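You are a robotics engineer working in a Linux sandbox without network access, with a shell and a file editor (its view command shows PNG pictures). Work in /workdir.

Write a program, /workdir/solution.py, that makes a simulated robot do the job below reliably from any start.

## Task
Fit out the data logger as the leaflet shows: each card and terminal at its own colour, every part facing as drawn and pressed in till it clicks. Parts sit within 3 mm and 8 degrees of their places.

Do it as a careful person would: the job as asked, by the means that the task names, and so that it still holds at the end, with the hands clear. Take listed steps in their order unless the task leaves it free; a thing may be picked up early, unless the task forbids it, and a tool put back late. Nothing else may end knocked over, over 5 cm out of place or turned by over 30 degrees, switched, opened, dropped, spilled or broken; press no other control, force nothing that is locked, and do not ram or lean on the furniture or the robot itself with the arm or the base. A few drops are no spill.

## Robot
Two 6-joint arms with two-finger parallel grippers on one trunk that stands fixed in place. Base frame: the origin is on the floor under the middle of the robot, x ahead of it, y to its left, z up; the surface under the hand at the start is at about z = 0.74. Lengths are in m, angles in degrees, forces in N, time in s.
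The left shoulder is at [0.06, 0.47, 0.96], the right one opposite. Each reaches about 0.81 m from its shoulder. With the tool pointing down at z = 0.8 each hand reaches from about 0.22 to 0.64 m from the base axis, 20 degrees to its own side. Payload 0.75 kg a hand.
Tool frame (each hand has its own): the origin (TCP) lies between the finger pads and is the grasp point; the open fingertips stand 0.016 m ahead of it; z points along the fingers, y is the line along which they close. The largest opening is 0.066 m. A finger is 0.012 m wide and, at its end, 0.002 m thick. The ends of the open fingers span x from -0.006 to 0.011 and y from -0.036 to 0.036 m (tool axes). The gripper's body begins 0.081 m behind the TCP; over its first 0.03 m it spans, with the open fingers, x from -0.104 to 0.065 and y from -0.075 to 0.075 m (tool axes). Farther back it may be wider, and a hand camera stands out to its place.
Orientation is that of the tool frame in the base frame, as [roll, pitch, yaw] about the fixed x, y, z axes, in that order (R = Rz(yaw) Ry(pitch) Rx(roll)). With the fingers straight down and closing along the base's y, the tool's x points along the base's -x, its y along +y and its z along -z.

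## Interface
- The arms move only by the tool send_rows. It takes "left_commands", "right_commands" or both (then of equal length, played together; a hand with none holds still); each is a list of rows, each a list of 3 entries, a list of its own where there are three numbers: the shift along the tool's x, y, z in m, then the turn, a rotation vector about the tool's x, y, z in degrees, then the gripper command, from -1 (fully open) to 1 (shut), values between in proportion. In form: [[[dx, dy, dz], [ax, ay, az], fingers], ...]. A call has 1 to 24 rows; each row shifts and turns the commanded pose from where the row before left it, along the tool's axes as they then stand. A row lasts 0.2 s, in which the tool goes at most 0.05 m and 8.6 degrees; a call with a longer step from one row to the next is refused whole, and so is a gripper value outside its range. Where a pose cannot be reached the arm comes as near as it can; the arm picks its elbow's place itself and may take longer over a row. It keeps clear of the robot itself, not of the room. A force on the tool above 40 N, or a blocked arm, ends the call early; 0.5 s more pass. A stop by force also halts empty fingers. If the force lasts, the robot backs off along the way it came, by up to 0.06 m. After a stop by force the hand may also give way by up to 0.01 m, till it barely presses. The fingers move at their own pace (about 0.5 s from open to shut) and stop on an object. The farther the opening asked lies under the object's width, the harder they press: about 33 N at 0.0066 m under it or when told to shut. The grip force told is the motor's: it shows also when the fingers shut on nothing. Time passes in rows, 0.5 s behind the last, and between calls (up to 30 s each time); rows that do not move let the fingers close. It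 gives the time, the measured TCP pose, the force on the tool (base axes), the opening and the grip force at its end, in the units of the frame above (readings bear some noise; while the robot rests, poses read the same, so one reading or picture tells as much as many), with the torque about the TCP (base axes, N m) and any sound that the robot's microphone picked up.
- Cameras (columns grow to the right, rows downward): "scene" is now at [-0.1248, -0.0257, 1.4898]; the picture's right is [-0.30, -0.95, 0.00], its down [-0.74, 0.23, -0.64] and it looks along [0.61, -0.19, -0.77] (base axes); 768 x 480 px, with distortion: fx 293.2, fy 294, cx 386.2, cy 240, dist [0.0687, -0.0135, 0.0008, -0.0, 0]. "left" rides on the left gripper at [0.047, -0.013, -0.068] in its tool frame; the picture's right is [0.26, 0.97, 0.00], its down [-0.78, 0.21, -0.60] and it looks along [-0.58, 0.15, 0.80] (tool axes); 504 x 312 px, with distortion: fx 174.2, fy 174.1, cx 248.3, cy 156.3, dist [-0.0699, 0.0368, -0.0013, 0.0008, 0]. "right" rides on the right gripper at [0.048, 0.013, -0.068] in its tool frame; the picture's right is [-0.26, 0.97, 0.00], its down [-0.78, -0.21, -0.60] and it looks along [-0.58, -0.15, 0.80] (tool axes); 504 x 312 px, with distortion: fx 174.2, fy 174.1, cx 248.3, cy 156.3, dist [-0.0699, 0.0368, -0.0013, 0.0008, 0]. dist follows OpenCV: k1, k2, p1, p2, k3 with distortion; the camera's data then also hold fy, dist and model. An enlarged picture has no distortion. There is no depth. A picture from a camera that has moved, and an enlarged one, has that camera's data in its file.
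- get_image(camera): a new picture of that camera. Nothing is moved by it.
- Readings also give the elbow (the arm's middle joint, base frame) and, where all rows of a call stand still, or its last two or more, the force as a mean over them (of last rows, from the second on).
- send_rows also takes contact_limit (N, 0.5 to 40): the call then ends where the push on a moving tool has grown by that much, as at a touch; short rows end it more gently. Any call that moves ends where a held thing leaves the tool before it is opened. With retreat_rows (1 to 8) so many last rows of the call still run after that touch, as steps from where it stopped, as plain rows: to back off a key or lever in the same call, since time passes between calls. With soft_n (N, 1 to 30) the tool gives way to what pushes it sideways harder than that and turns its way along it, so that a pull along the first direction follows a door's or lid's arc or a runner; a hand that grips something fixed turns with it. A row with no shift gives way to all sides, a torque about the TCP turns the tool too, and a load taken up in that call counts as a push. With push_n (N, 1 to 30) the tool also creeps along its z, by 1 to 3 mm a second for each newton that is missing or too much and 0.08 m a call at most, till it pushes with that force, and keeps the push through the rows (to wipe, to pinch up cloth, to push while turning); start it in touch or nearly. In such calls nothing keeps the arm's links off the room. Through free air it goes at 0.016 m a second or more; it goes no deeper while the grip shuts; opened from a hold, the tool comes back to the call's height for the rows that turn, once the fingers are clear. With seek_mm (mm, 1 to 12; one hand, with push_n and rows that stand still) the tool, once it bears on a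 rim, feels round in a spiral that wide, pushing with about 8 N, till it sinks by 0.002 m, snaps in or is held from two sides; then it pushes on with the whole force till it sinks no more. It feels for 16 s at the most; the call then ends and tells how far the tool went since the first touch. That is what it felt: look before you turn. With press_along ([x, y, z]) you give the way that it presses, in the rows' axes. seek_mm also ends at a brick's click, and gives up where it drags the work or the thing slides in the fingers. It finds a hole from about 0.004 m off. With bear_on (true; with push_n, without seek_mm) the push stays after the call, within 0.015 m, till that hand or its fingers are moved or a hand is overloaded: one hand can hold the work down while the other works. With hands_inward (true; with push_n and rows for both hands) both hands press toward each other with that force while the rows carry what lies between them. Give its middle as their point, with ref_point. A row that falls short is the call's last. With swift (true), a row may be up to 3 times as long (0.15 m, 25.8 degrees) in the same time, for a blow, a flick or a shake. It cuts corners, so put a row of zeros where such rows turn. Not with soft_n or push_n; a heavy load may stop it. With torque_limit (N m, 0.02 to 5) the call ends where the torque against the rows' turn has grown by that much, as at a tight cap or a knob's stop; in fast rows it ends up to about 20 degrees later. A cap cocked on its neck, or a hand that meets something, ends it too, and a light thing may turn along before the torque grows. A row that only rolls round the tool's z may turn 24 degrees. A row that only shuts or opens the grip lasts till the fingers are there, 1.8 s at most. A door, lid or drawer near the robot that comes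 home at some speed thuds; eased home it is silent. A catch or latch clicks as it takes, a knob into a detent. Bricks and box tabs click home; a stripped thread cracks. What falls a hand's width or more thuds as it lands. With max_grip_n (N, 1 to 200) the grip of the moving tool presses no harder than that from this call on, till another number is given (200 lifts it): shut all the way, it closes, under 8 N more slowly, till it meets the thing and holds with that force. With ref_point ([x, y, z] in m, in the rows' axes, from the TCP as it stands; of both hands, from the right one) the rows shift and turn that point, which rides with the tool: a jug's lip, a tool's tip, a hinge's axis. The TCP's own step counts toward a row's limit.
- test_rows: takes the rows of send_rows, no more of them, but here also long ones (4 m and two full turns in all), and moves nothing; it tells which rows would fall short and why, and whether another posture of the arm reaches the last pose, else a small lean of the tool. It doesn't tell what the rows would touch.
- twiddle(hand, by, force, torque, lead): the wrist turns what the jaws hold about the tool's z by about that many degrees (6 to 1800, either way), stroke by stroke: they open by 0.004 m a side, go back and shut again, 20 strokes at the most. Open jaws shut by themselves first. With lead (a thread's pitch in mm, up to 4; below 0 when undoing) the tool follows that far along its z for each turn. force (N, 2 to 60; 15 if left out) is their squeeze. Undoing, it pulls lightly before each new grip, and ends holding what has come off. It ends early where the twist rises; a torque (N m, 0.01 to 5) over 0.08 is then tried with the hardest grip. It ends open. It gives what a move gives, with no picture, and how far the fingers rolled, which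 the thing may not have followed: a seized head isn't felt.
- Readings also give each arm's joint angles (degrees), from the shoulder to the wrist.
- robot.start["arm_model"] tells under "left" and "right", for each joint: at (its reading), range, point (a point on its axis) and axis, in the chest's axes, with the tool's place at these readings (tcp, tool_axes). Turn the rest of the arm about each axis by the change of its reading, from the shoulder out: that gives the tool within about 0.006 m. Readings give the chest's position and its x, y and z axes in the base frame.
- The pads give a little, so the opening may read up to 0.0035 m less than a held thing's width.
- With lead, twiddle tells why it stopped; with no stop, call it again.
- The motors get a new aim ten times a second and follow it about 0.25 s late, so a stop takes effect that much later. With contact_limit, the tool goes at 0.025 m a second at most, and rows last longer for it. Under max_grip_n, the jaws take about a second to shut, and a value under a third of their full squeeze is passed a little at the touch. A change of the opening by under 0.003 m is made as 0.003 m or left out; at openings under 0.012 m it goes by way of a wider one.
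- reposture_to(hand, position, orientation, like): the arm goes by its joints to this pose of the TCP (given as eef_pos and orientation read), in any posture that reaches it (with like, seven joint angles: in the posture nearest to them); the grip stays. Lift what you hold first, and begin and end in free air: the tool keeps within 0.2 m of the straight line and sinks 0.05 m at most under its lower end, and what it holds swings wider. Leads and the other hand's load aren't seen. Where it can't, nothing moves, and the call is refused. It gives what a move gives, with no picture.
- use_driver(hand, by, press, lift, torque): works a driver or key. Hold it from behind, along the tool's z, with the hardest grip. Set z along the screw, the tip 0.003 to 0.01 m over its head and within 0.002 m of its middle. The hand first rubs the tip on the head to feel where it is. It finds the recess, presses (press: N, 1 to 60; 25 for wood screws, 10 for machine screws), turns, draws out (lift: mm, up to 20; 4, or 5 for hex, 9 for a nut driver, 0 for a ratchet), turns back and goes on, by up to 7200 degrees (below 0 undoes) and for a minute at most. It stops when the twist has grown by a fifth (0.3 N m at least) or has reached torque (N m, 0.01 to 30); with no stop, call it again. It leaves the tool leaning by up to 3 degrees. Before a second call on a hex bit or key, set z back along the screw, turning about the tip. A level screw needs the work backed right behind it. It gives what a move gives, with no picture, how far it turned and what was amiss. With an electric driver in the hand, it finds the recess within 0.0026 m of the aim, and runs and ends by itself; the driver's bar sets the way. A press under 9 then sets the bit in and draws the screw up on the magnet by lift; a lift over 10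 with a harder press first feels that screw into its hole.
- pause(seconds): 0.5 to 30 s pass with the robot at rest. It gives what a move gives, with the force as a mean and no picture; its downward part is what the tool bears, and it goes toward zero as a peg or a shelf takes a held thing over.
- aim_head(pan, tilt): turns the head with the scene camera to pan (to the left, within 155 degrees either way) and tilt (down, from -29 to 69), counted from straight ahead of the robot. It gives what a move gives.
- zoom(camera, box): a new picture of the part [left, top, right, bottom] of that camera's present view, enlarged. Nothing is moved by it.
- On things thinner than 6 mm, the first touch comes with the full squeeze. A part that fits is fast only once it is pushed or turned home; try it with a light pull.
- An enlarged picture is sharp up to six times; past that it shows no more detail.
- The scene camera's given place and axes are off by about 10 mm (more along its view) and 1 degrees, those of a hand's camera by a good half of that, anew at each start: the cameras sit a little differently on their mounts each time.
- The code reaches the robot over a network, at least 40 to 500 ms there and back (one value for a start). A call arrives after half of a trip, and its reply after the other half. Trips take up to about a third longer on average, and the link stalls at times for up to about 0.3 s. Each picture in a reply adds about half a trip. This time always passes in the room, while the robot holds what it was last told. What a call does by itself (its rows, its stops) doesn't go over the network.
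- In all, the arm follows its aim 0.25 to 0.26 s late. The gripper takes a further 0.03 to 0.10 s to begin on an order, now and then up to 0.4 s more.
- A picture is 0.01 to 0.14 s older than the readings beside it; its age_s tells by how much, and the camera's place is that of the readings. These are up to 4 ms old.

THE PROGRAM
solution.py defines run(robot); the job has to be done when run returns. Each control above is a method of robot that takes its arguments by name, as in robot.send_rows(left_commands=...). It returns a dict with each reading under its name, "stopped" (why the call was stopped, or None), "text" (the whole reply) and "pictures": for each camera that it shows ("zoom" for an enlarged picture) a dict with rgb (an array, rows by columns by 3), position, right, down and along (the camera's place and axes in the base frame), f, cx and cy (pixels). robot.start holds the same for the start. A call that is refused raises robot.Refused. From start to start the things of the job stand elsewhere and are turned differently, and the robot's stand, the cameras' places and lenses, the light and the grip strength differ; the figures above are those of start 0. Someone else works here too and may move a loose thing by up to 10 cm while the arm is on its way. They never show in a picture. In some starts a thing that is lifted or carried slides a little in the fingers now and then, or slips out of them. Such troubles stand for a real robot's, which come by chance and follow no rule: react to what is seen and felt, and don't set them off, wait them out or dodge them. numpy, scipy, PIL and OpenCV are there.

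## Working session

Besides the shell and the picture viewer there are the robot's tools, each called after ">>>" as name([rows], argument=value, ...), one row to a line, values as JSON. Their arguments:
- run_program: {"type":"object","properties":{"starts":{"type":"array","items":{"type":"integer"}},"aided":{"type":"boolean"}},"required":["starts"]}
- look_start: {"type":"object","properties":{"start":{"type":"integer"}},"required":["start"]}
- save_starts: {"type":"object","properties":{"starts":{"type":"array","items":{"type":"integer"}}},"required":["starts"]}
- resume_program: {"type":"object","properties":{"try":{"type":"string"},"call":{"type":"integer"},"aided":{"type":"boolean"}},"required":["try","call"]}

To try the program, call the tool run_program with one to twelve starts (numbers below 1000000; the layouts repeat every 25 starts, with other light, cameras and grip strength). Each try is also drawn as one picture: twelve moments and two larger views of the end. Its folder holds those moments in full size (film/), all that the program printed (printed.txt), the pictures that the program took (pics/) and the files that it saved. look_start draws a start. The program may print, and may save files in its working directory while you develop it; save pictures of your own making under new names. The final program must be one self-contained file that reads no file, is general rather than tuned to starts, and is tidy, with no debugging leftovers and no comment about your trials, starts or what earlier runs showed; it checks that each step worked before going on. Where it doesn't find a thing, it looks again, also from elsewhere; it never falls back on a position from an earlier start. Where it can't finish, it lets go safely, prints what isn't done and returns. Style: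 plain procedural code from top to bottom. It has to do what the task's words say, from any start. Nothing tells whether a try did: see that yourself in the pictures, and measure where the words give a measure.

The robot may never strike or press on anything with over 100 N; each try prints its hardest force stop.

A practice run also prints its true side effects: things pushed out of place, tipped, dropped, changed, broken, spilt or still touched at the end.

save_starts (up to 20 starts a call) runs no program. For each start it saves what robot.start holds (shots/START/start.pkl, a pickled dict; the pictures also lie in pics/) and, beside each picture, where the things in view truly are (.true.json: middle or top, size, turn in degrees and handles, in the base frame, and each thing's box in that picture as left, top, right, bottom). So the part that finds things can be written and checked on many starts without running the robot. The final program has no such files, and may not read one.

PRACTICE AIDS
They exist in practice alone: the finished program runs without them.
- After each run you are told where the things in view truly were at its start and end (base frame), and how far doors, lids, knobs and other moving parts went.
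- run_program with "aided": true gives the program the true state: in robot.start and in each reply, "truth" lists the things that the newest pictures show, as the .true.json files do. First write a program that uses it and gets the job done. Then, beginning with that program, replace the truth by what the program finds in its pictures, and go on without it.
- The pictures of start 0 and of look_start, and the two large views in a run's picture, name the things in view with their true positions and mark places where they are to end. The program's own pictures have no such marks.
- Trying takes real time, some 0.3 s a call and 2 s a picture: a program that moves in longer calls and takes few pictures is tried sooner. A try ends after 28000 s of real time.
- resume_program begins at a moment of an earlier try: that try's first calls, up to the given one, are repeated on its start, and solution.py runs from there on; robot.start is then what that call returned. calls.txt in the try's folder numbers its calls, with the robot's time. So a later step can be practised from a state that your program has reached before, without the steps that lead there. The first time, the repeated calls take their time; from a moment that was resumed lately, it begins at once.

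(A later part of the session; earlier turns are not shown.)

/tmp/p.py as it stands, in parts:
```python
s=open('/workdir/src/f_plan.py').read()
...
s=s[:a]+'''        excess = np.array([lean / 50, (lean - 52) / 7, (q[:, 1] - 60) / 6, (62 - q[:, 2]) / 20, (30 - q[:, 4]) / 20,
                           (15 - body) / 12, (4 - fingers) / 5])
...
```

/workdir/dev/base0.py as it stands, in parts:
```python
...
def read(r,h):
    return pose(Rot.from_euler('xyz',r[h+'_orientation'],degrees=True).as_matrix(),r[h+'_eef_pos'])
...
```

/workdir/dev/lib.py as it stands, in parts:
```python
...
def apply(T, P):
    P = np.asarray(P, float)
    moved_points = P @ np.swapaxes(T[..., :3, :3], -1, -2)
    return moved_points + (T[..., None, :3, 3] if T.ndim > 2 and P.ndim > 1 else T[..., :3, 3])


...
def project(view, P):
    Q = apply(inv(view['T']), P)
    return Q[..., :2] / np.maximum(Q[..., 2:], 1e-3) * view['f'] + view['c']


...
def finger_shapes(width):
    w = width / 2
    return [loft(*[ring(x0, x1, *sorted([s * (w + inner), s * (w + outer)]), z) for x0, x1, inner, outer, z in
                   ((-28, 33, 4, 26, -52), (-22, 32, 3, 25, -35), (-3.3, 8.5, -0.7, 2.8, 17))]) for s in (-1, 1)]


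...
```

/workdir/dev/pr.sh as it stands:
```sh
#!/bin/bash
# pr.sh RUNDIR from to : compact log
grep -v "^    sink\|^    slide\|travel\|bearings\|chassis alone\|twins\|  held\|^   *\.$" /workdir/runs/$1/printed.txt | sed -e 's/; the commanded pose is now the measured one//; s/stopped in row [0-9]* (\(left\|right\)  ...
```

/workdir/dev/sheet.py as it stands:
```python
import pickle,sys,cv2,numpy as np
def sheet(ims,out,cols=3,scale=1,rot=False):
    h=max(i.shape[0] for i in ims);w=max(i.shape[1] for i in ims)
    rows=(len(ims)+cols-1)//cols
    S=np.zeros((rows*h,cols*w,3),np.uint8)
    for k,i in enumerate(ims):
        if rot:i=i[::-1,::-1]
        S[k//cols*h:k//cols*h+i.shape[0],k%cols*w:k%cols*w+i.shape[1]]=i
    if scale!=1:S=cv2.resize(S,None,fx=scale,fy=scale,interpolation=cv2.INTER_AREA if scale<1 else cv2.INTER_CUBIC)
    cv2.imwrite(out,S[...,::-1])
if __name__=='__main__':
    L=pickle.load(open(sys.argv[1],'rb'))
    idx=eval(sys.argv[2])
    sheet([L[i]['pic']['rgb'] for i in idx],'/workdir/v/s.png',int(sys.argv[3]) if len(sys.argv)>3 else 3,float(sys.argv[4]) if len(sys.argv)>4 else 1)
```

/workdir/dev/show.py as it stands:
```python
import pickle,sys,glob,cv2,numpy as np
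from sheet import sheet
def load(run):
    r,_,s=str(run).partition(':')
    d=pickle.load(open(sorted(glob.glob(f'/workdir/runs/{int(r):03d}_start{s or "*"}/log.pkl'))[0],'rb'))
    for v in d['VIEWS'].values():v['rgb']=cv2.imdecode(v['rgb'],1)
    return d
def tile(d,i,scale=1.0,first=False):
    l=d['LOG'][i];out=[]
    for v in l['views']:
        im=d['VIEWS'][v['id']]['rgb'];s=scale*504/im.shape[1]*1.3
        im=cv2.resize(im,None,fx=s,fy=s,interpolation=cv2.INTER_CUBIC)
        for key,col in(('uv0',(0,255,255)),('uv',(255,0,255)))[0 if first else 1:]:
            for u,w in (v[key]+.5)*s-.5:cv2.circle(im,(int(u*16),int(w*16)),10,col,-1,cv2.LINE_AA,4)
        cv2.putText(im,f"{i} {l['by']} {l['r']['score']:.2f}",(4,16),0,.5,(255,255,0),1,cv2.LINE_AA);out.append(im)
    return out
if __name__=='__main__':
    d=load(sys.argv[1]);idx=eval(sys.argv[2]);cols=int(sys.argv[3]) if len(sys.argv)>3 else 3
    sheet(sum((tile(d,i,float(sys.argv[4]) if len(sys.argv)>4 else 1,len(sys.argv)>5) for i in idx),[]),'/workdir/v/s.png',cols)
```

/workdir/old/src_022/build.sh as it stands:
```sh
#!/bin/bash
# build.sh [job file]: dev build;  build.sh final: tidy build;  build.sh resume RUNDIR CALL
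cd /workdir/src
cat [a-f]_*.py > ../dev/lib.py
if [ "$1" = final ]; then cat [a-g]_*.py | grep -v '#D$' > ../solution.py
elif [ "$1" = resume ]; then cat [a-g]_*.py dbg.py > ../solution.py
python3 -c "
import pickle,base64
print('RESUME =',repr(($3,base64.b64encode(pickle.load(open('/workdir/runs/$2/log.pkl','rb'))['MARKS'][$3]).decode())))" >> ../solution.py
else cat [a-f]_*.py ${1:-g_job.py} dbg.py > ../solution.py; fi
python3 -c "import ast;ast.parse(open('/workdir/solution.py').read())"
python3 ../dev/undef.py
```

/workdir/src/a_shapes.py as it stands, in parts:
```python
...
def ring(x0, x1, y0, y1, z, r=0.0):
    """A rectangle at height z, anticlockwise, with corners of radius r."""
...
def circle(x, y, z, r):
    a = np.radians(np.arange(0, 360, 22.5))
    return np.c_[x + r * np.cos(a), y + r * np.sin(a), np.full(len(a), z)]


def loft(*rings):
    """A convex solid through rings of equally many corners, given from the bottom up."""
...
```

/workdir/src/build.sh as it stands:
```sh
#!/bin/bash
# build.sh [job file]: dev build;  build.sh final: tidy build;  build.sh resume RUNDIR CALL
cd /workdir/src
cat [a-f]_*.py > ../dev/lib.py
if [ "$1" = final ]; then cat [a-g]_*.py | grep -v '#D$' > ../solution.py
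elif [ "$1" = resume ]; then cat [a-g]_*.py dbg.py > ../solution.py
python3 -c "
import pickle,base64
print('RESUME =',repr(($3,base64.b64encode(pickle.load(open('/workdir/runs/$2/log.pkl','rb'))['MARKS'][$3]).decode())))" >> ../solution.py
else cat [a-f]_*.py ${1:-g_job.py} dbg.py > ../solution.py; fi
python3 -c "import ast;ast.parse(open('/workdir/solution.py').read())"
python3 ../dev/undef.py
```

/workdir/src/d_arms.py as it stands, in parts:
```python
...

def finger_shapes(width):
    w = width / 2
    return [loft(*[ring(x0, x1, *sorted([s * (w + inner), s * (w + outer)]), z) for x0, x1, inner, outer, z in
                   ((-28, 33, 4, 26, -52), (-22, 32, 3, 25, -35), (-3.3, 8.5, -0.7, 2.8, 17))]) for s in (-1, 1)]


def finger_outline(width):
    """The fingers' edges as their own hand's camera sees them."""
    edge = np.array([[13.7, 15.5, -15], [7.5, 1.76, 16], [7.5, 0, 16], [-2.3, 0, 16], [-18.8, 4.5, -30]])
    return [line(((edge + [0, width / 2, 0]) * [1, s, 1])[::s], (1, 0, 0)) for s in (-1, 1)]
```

View /workdir/v/s.png

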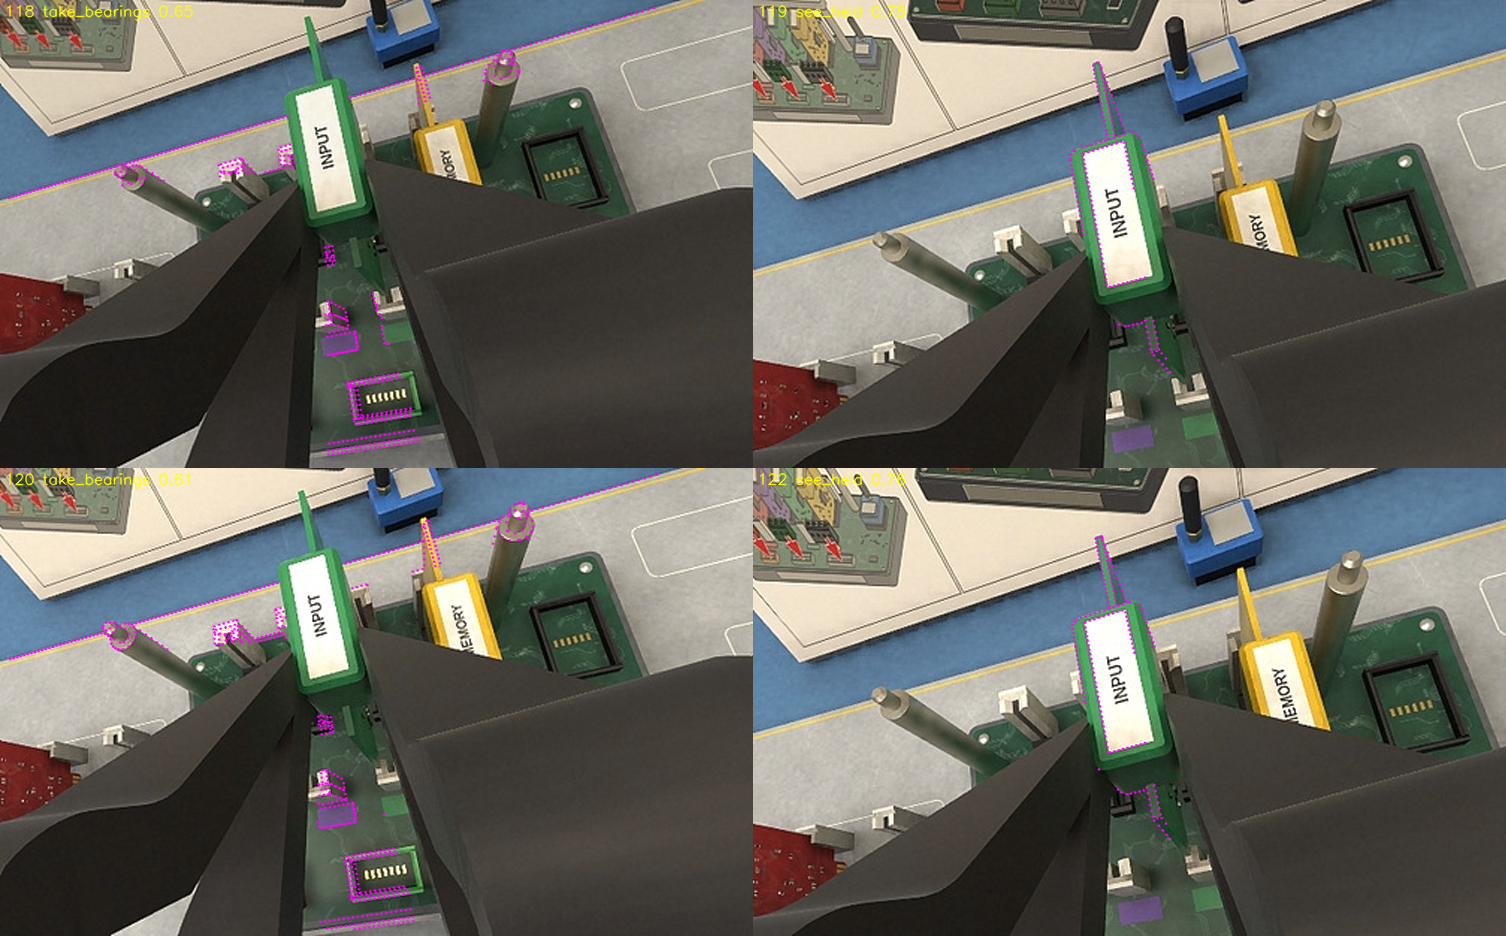

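```bash
cd /workdir/dev; python3 - <<'E'
from show import *
d=load('25:3')
ims=[]
def crop(i,cx,cy,Z=5,W=500,H=440):
    l=d['LOG'][i];v=l['views'][0];im=d['VIEWS'][v['id']]['rgb']
    M=np.array([[Z,0,W/2-Z*cx],[0,Z,H/2-Z*cy]],float)
    a=cv2.warpAffine(im,M,(W,H),flags=cv2.INTER_CUBIC)
    for u,w in v['uv']*Z+M[:,2]:cv2.circle(a,(int(u*16),int(w*16)),20,(255,0,255),-1,cv2.LINE_AA,4)
    return a
ims=[crop(118,140,120),crop(118,300,75),crop(118,245,225),crop(120,140,115),crop(120,310,65),crop(120,245,225)]
sheet(ims,'/workdir/v/s.png',3)
E
```

```text
(no output)
```

View /workdir/v/s.png

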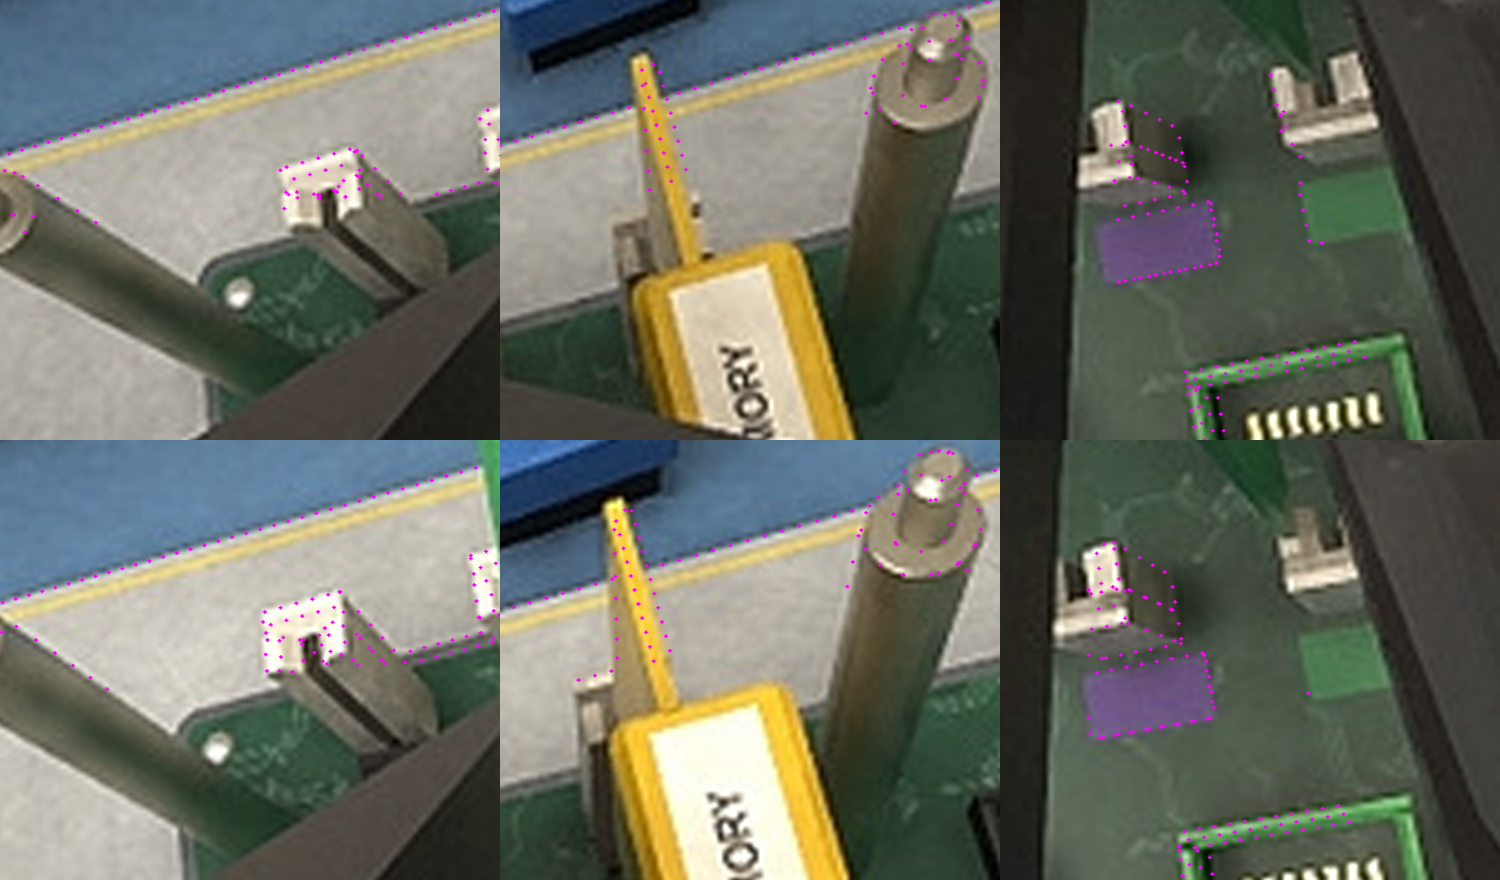

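```bash
cd /workdir/dev; cat > fc.py <<'E'
import sys
from show import *
import lib as L
def draw(v,shapes,s=1.45):
    im=cv2.resize(v['rgb'],None,fx=s,fy=s,interpolation=cv2.INTER_CUBIC)
    im=(255*(im/255.)**0.6).astype(np.uint8)
    tool=v['T']@np.linalg.inv(v['mount'])
    view=dict(T=v['T'],f=v['f'],c=np.array([v['cx'],v['cy']]))
    for sh in shapes:
        for e in sh['edges']:
            P=L.apply(tool,np.linspace(e[0],e[1],30));Q=L.apply(np.linalg.inv(v['T']),P)
            uv=(L.project(view,P[Q[:,2]>3])+.5)*s-.5
            if len(uv)>1:cv2.polylines(im,[(uv.clip(-3e3,3e3)*16).astype(np.int32)],False,(255,0,255),1,cv2.LINE_AA,4)
    return im
ims=[]
for run,idx in (('25:3',[118,137]),('25:0',[135,125]),('25:7',[100,150])):
    d=load(run)
    for i in idx:
        while d['LOG'][i]['by']!='take_bearings':i+=1
        v=d['VIEWS'][d['LOG'][i]['views'][0]['id']];print(run,i,v['camera'],v['width'],v['mount'][:3,3].round(1))
        ims.append(draw(v,L.finger_shapes(v['width'])))
sheet(ims,'/workdir/v/s.png',2)
E
python3 fc.py
```

```text
25:3 118 right 12.7 [ 42.   12.6 -66.7]
25:3 137 right 12.7 [ 42.   12.6 -66.7]
25:0 135 left 30.8 [ 51.7 -18.8 -78.4]
25:0 128 left 44.8 [ 51.7 -18.8 -78.4]
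25:7 100 right 26.9 [ 50.5  11.9 -65.7]
25:7 150 right 0.0 [ 50.5  11.9 -65.7]
```

View /workdir/v/s.png

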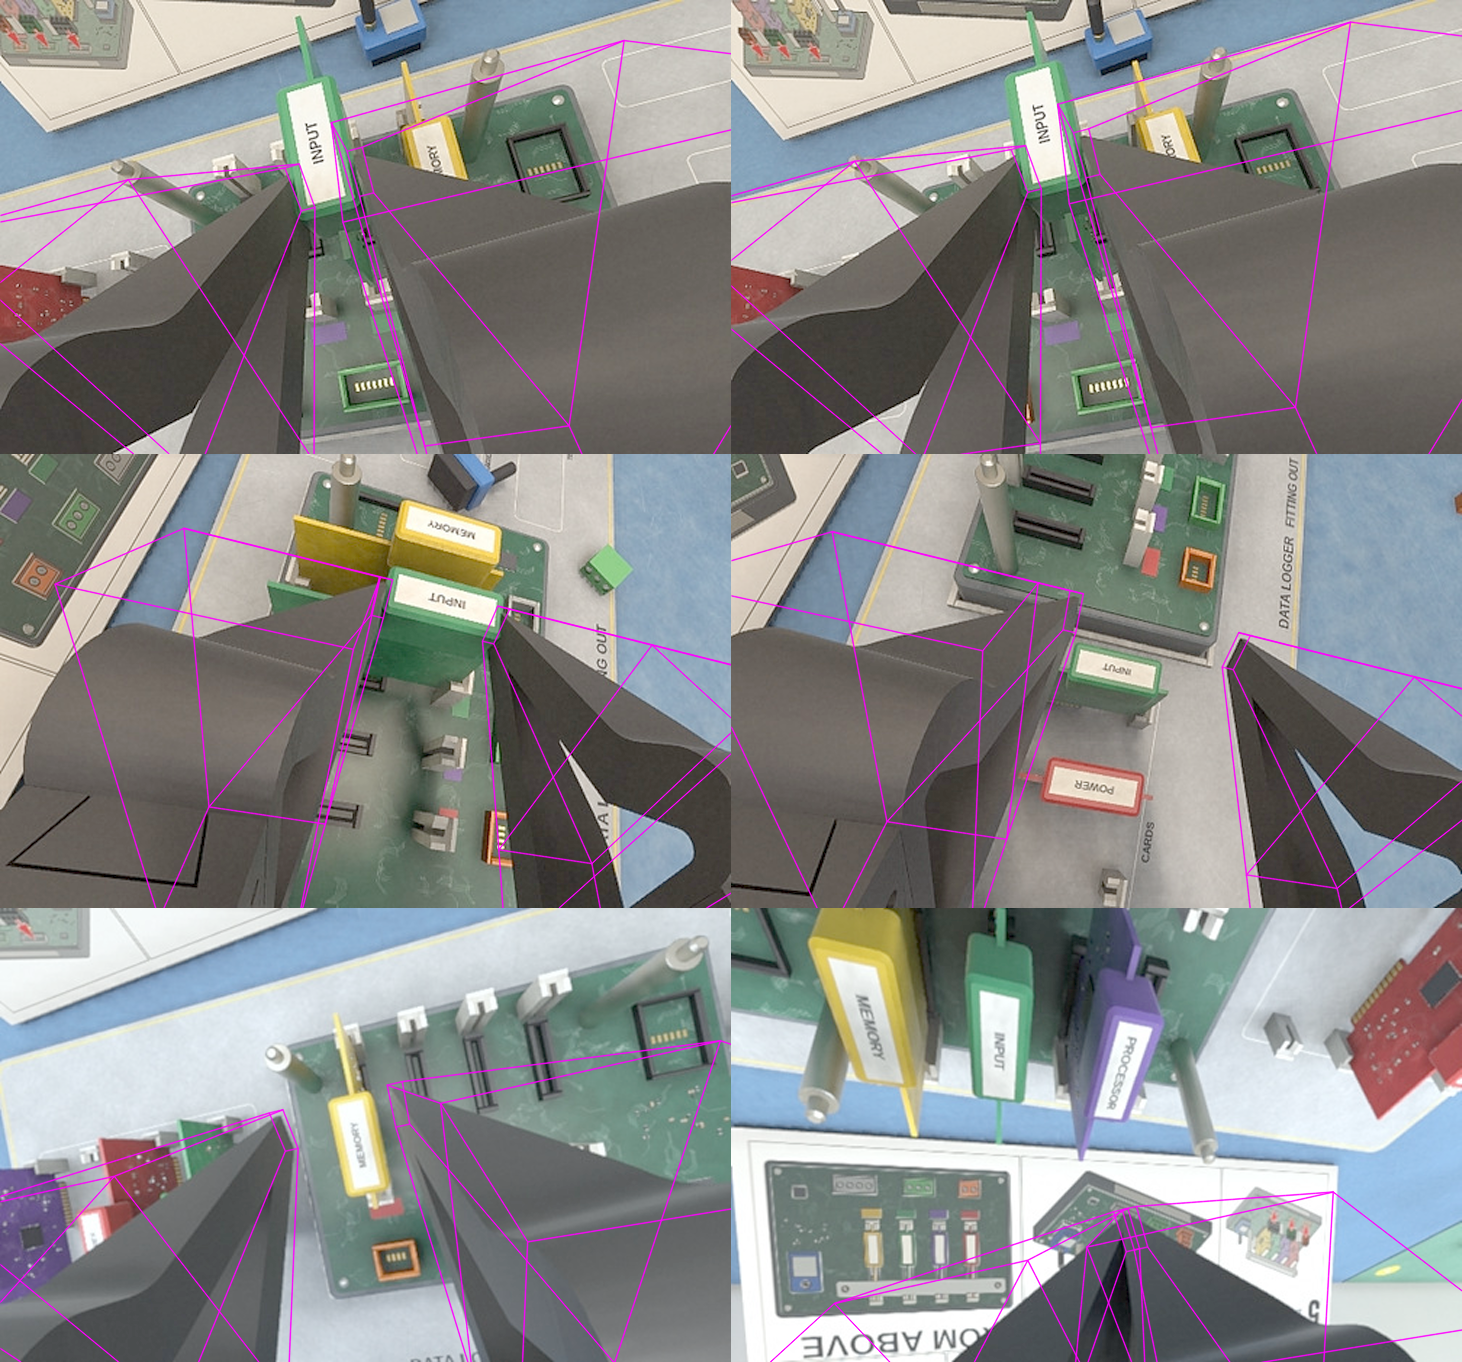

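```bash
cd /workdir; python3 - <<'E'
p='src/d_arms.py'; s=open(p).read()
a=s.index('def finger_shapes'); b=s.index('def finger_outline')
s=s[:a]+'''def finger_shapes(width):
    """The fingers, each a wedge on a thick root, so far as they hide things from their hand's camera."""
    wedge, root = ((-27, 20, 4, 28, -40), (-3.3, 8.3, -0.5, 2.6, 16.7)), ((-28, 34, 3, 26, -60), (-27, 26, 3, 26, -42))
    return [loft(*[ring(x0, x1, *sorted([s * (width / 2 + inner), s * (width / 2 + outer)]), z)
                   for x0, x1, inner, outer, z in piece]) for piece in (wedge, root) for s in (-1, 1)]


'''+s[b:]
open(p,'w').write(s)
E
src/build.sh; cd dev; python3 fc.py >/dev/null
```

```text
unused globals ['make_card', 'make_terminal']
```

View /workdir/v/s.png

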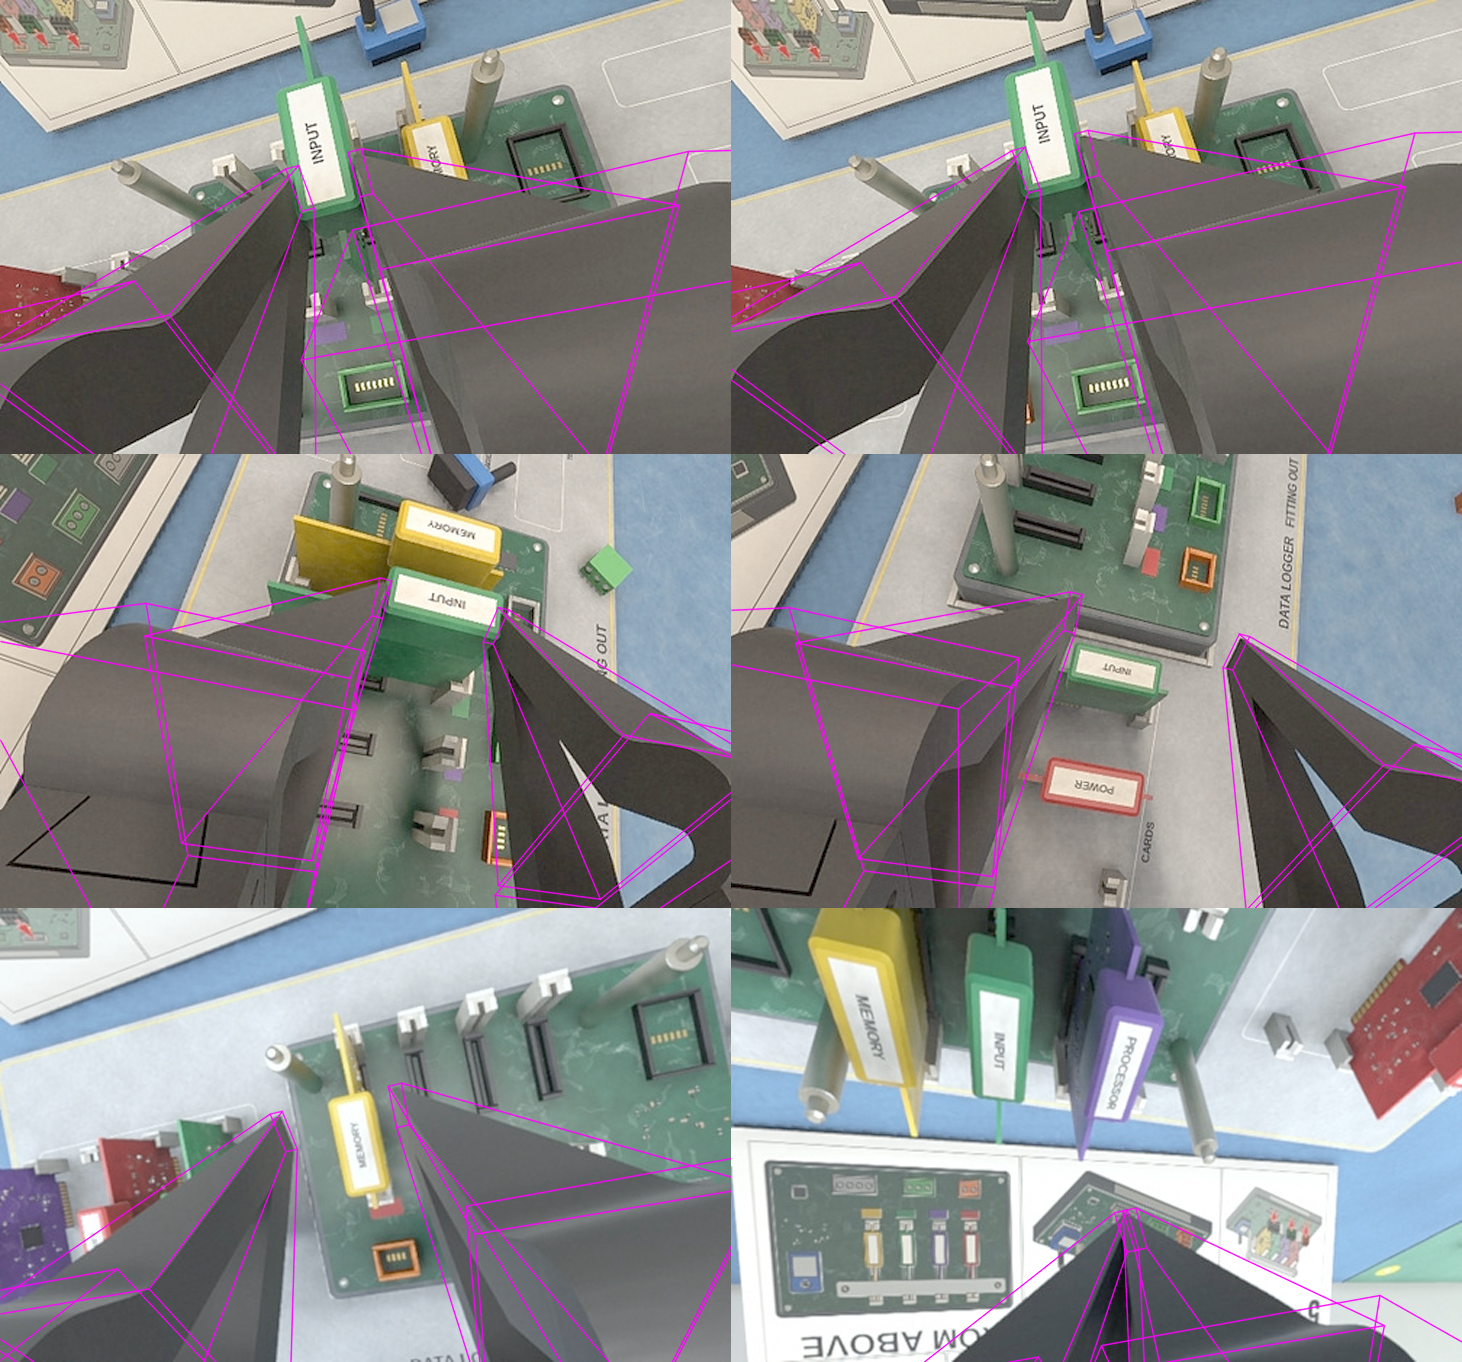

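```bash
cd /workdir; dev/pr.sh 025_start7 | sed -n '/== card retainer/,$p' | grep -v "scores\|gripped\|seen" | head -64; dev/pr.sh 025_start7 | sed -n '/== card retainer/q;p' | grep "==\|sunk to\|effort [1-9][0-9]\|snap\|touched" | tr '\n' ';' | cut -c1-1500
```

```text
== card retainer
-- call 652 cpu 75
 found card retainer 0.75 [528.5 -357.4 753.4] [-0. 0. 178.] False inf
 plan card retainer 2.8 0.8 0 home
 right tips [0. -40. 5.] closing [1. 0. 0.] along [-0.02 -0.5 -0.87] [-0. 0.5 -0.87] x up 0.5
 at grip [1.4 0.4 -1.6] [-1. 1.2 -0.8]
 refused right [27. 42. 55. 2. 73. 28.] [25. 41. 46. 31. 68. 106.] it found no way there; nothing moved
 misfit [0.9 26.5] [0.9 -0.1 0.1]
 down [0.9 0.4] [-8.9 -3.8 9.8]
-- call 705 cpu 76
 found card retainer 0.76 [524.2 -358.1 753.5] [-1. 0. 177.] False inf
 plan card retainer 2.9 1.0 0 home
 right tips [0. -40. 5.] closing [-1. 0. 0.] along [-0.02 -0.59 -0.81] [-0. 0.59 -0.81] x up -0.59
 at grip [0.6 -0.1 -0.] [0.2 -0.1 -0.1]
 misfit [3.5 35.5] [-0.2 0.6 -0.5]
 misfit [3.7 13.2] [-0.5 0.7 0.8]
 at rim [1.6 -0.1] [-0. 0.7 0.5]
 sunk to [2.3 3.9]
 slid -3.2 of -3.9 effort 4.9 [3.7 -0.1 9.1] [0.6 -0.1]
 misfit [1.4 0.4] [2.8 0.2 0.4]
-- call 764 cpu 78
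 found card retainer 0.76 [580.6 -69.7 840.] [3. -2. 0.] True inf
 touched right [1.5 1. 3.6] [0.35 0.35 -0.87]
 slid -2.3 of -10.6 effort 33.0 [-2.3 -1.7 30.3] [1.1 0.3]
 touched right [1.5 -0.5 2.7] [0.24 0.24 -0.94]
 slid -1.1 of -9.7 effort 34.6 [1.9 1.2 35.9] [0. 0.2]
 touched right [0.9 1.8 6.] [0.56 0.32 -0.77]
 slid -5.1 of -13.0 effort 35.3 [5. 3.1 35.8] [1.9 -1.1]
-- call 864 cpu 81
 found card retainer 0.76 [584.5 -69.7 839.6] [2. 0. 7.] True inf
 touched right [0.8 0.7 0.5] [0.35 0.35 -0.87]
 slid -5.0 of -7.5 effort 32.5 [-1.1 -0.4 36.7] [-2.3 0.1]
 heard snap
== radio module
-- call 897 cpu 82
 found radio module 0.76 [566.8 -224. 760.2] [-37. -105. 105.] False inf
 plan radio module 2.0 1.2 0 home
 right tips [0. 0. 12.] closing [1. 0. 0.] along [0.5 0.63 -0.59] [-0. 0.59 -0.81] x up -0.81
 at grip [0.6 -0.1 0.2] [-0.1 0.2 0.3]
 misfit [1.4 28.8] [-1.5 0.4 1.6]
 down [0.8 0.1] [-4.9 -3.3 7.4]
-- call 934 cpu 84
 found radio module 0.76 [569.3 -221.4 760.2] [-38. -104. 104.] False inf
 plan radio module 2.4 1.0 0 home
 right tips [0. 0. 12.] closing [-1. 0. 0.] along [0.43 0.51 -0.74] [-0. 0.74 -0.67] x up 0.67
 at grip [-0.4 -0.5 0.4] [-0.8 0.6 -0.1]
 misfit [6.3 28.7] [1.2 0.2 1.1]
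 misfit [1.5 15.] [-0.5 -0. -0.1]
 at rim [0.6 1.7] [-0. 0.1 0.1]
 sunk to [1.4 6.]
 slid -0.0 of -6.0 effort 8.9 [-3.7 -1.9 9.6] [2.3 0.2]
 misfit [3.1 7.1] [1. -0.5 -0.2]
 slid 3.7 of 2.1 effort 4.1 [6. 1. -4.1] [3.6 -0.4]
 misfit [2.9 15.] [0.2 0.1 -0.1]
 at rim [0.8 0.6] [-0.2 -1.2 -1.2]
 sunk to [0.4 5.8]
 slid -0.2 of -5.8 effort 8.8 [-5.6 -0.6 8.6] [0.9 0.2]
 misfit [4.6 6.2] [0.8 -0.5 -1.9]
 slid 3.1 of 3.0 effort 4.5 [4.3 1.4 -4.8] [0.7 -0.4]
 misfit [2.1 13.2] [0. -1.6 -1.6]
 at rim [0.5 0.8] [-0.2 -0.9 -0.6]
 sunk to [1.6 1.7]
 slid -0.6 of -1.7 effort 8.2 [-2.7 -3. 12.4] [0.7 0.2]
 misfit [0.6 2.8] [0.2 -0.7 -1.3]
== memory card; sunk to [0.9 17.5]; sunk to [1.7 21.1]; heard snap; slid -4.3 of -13.4 effort 14.9 [-1.5 -1.7 15.] [2.5 0.];== input card; sunk to [0.8 23.8]; heard snap; slid -3.0 of -11.7 effort 19.1 [2.6 0.7 13.8] [1.6 0.8];== processor card; sunk to [0.2 17.]; sunk to [1.6 22.4]; slid -17.5 of -22.4 effort 10.4 [-1.1 0.3 13.1] [-0.3 1.4]; slid -0.6 of -12.5 effort 35.2 [-3.1 1.1 27.4] [2.4 0.8]; touched right [2.1 1. 5.2] [0.43 0.25 -0.87]; slid -1.2 of -12.2 effort 34.5 [-2.3 -0.6 33.8] [1.6 1.4]; touched right [0.4 2.2 4.8] [0.43 0.25 -0.87]; slid -1.3 of -11.8 effort 34.4 [3. 5.6 36.8] [1.1 0.8];== power card; sunk to [1. 21.5]; slid -18.6 of -21.5 effort 10.3 [0.7 -1.8 11.2] [-1.3 -0.7]; slid -1.7 of -11.6 effort 33.8 [1.5 -7.6 26.8] [0.1 -1.4]; touched right [1.7 1. 5.1] [0.43 0.25 -0.87]; slid -1.0 of -12.1 effort 34.7 [-7. -5.4 29.5] [0.5 1.1]; touched right [1.3 0.7 5.] [0.43 0.25 -0.87]; slid -1.1 of -12.0 effort 34.5 [1.4 2.6 32.8] [1. -0.1];
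```

```bash
cd /workdir; awk '/== processor card/{f=1} /== power card/{exit} f' runs/025_start7/printed.txt | grep -v "sink\|travel" | sed 's/  */ /g; s/\[ /[/g' | cut -c1-120 | sed -n '52,125p'
```

```text
 at grip [0.7 0.3 -0.7] [-0.8 0.9 -0.6]
 gripped 13.0 of 14
 [137] bearings right [0.2 0.1 -0.6 -0. -0.1 -0. ] 0.53 prior [1.5 1.6 2.1 0.4 0.4 0.4]
 [138] [139] held [2.6 -0.1 1. 1.3 1.1 -0.2] 0.73
 misfit [2.6 45.6] [0.5 -0.7 0.5]
 [140] bearings right [-0. 0.2 -0.3 -0.1 -0.1 -0.1] 0.52 prior [0.9 0.8 1.1 0.3 0.3 0.3]
 [141] held [0. -0.1 -0. -0.1 0.1 0.3] 0.7
 misfit [2.1 31.3] [1.6 -1. 0.2]
 at rim [0.8 -0.3] [-0.1 0.4 -0. ]
 sunk to [1.6 22.4]
 slide 0.0 [0. 0.5 -0.1] [-0. -0.1 -0. ] [-2.5 -0.6 5.6]
 slide 2.9 [-0.4 0.9 -4.7] [-0.3 -0.3 0.4] [0.8 0.6 4.4]
 slide 0 [-0.3 0.8 -4.8] [-0.3 -0.3 0.4] [-1.7 -0.1 4.2]
 slide 2.9 [-0.4 1.1 -7.7] [-0.2 -0.4 0.4] [-1. -1.1 4.3]
 slide 2.1 [-0.3 1. -9.1] [-0.2 -0.4 0.3] [-4.2 -4. 5.5]
 slide 3.3 [-0.2 0.8 -11.4] [-0. -0.4 0.3] [0.7 1.1 5.9]
 slide 3.3 [-0.4 0.7 -13.7] [0.2 -0.5 0.2] [1. 2.4 6.3]
 slide 3.3 [-0.2 0.7 -14.6] [0.1 -0.5 0.3] [-1.1 -0.2 7.2]
 slide 5.2 [-0.3 1. -17.2] [-0.1 -0.5 0.4] [-3.8 -4.2 10.1]
 slide 4.8 [-0.3 1.1 -17.3] [-0.1 -0.5 0.4] [-3.3 -2.5 10.4]
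 slide 7.7 [-0.3 1.4 -17.5] [-0.2 -0.5 0.5] [-1.1 0.3 13.1]
 slid -17.5 of -22.4 effort 10.4 [-1.1 0.3 13.1] [-0.3 1.4]
 [142] bearings right [-0. 0.1 -0.4 -0. -0.1 -0. ] 0.49 prior [1.1 1.2 1.6 0.4 0.4 0.3]
 [143] [144] held [0.2 0.2 -0. -1.1 1.7 0.1] 0.71
 misfit [0.7 4.5] [-1.2 -2.2 -0.2]
 slide 0.0 [2.2 1. 0.3] [0.1 -0.9 0.2] [-0.3 0. 7.1]
 slide 3.4 [2.2 1. 0.4] [0.1 -0.9 0.3] [-2.7 -3.3 7. ]
 slide 6.5 [2.1 1. 0.3] [0. -0.9 0.3] [-2.2 -2.4 6.2]
 slide 9.4 [2.2 1. 0.1] [0. -0.9 0.3] [-2.5 -1.1 11.1]
 slide 12.2 [2.2 1.1 -0. ] [-0.1 -1.1 0.3] [1.6 4.2 14.9]
 slide 14.9 [2. 0.9 -0.2] [0. -1.1 0.4] [2.4 4.5 16. ]
 slide 17.7 [2. 0.9 -0.3] [-0.1 -1.1 0.4] [-2.4 -0.9 17. ]
 slide 20.6 [2.1 0.9 -0.5] [-0.1 -1.2 0.4] [1.4 5. 19.8]
 slide 23.3 [2.1 1. -0.6] [-0.1 -1.2 0.4] [1.5 5.2 23. ]
 slide 26.2 [2.1 0.9 -0.7] [-0.1 -1.2 0.4] [-2.4 0.8 24.1]
 slide 29.1 [2.3 0.8 -0.5] [-0.1 -1.1 0.5] [-6.6 -3.7 22.6]
 slide 32.3 [2.4 0.8 -0.6] [-0.1 -1.1 0.5] [-3.1 1.1 27.4]
 slid -0.6 of -12.5 effort 35.2 [-3.1 1.1 27.4] [2.4 0.8]
-- call 410 cpu 67
 [145] scores processor card [0.7]
 found processor card 0.7 [551. -55.6 821.6] [-1. -3. 0.] True inf
 [147] bearings right [3.8 0.8 0.9 0.1 -0.3 0. ] 0.42 prior [3.1 3.3 5. 0.9 0.9 0.8]
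 chassis alone [-1.5 -0.3 0.2 0.2 -0.6 0.1]
 touched right [2.1 1. 5.2] [0.43 0.25 -0.87]
 slide 0.0 [0.8 1. 0.2] [0.3 -0.3 0.1] [-2.7 -2.1 5.9]
 slide 3.3 [1.1 1.4 -0.2] [0.4 -0.6 0.2] [1.8 1.4 10.3]
 slide 5.7 [1.2 1.2 -0.3] [0.1 -0.8 0.1] [-1.3 -1. 11.1]
 slide 8.7 [1.3 1.1 -0.2] [-0. -0.7 -0.1] [1. 2.8 13.9]
 slide 11.7 [1.4 1. -0.3] [0. -0.9 -0.1] [0.7 0.5 16.3]
 slide 14.7 [1.4 1. -0.5] [0. -0.9 0.1] [-1.9 -1.1 18.8]
 slide 17.4 [1.5 1. -0.6] [0.2 -0.8 0.1] [-4.7 -4. 20.6]
 slide 20.2 [1.7 1.4 -0.8] [0.2 -1. 0.2] [1.1 2.4 26.7]
 slide 23.0 [1.7 1.4 -0.8] [0.2 -1. 0.2] [0.3 1.8 27.7]
 slide 26.0 [1.7 1.5 -1. ] [0.2 -1. 0.2] [-1.9 -0.3 31. ]
 slide 28.7 [1.6 1.4 -1.1] [0.1 -1.1 0.1] [1.1 2. 32.3]
 slide 31.6 [1.6 1.4 -1.2] [0.1 -1.1 0.1] [-2.3 -0.6 33.8]
 slid -1.2 of -12.2 effort 34.5 [-2.3 -0.6 33.8] [1.6 1.4]
-- call 445 cpu 67
 [148] scores processor card [0.7]
 found processor card 0.7 [551.4 -55.4 821.9] [-1. -3. 0.] True inf
 [150] bearings right [1.9 0.6 -0.1 -0.1 0.6 0. ] 0.42 prior [3. 3.2 4.8 0.9 0.8 0.7]
 chassis alone [-1.7 -0.1 0.4 0.1 -0.7 0.1]
 touched right [0.4 2.2 4.8] [0.43 0.25 -0.87]
 slide 0.0 [0.2 0.4 0.3] [0.1 -0.1 0.1] [-0.7 0.2 5.9]
 slide 3.4 [0.3 0.2 0.1] [-0.2 -0.3 0.2] [-2.1 -2.3 6.8]
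 slide 6.1 [0.3 -0. -0. ] [-0. -0.3 -0. ] [-1.5 -1.3 8.8]
 slide 9.0 [0.4 0.1 -0.2] [-0. -0.3 -0. ] [-0.1 0.6 12.8]
 slide 11.7 [0.7 0.2 -0.7] [-0.1 -0.5 0.2] [-2.1 -1.9 14.3]
 slide 14.1 [0.9 0.4 -0.9] [0.1 -0.4 0.4] [0.3 1.8 19.1]
 slide 16.9 [0.9 0.3 -0.9] [-0.2 -0.6 0.2] [1.1 1.6 20.2]
 slide 19.8 [0.9 -0. -1. ] [-0.2 -0.5 0.2] [-3.8 -1.5 22.1]
 slide 22.7 [1. 0.1 -1. ] [-0.1 -0.4 0.3] [-1.5 0.4 24.7]
 slide 25.7 [0.9 0.2 -1.2] [-0.1 -0.4 0.3] [-3.2 -1.8 26.9]
 slide 28.4 [0.9 0.3 -1. ] [-0.3 -0.7 0.3] [1.5 4.2 30.9]
```

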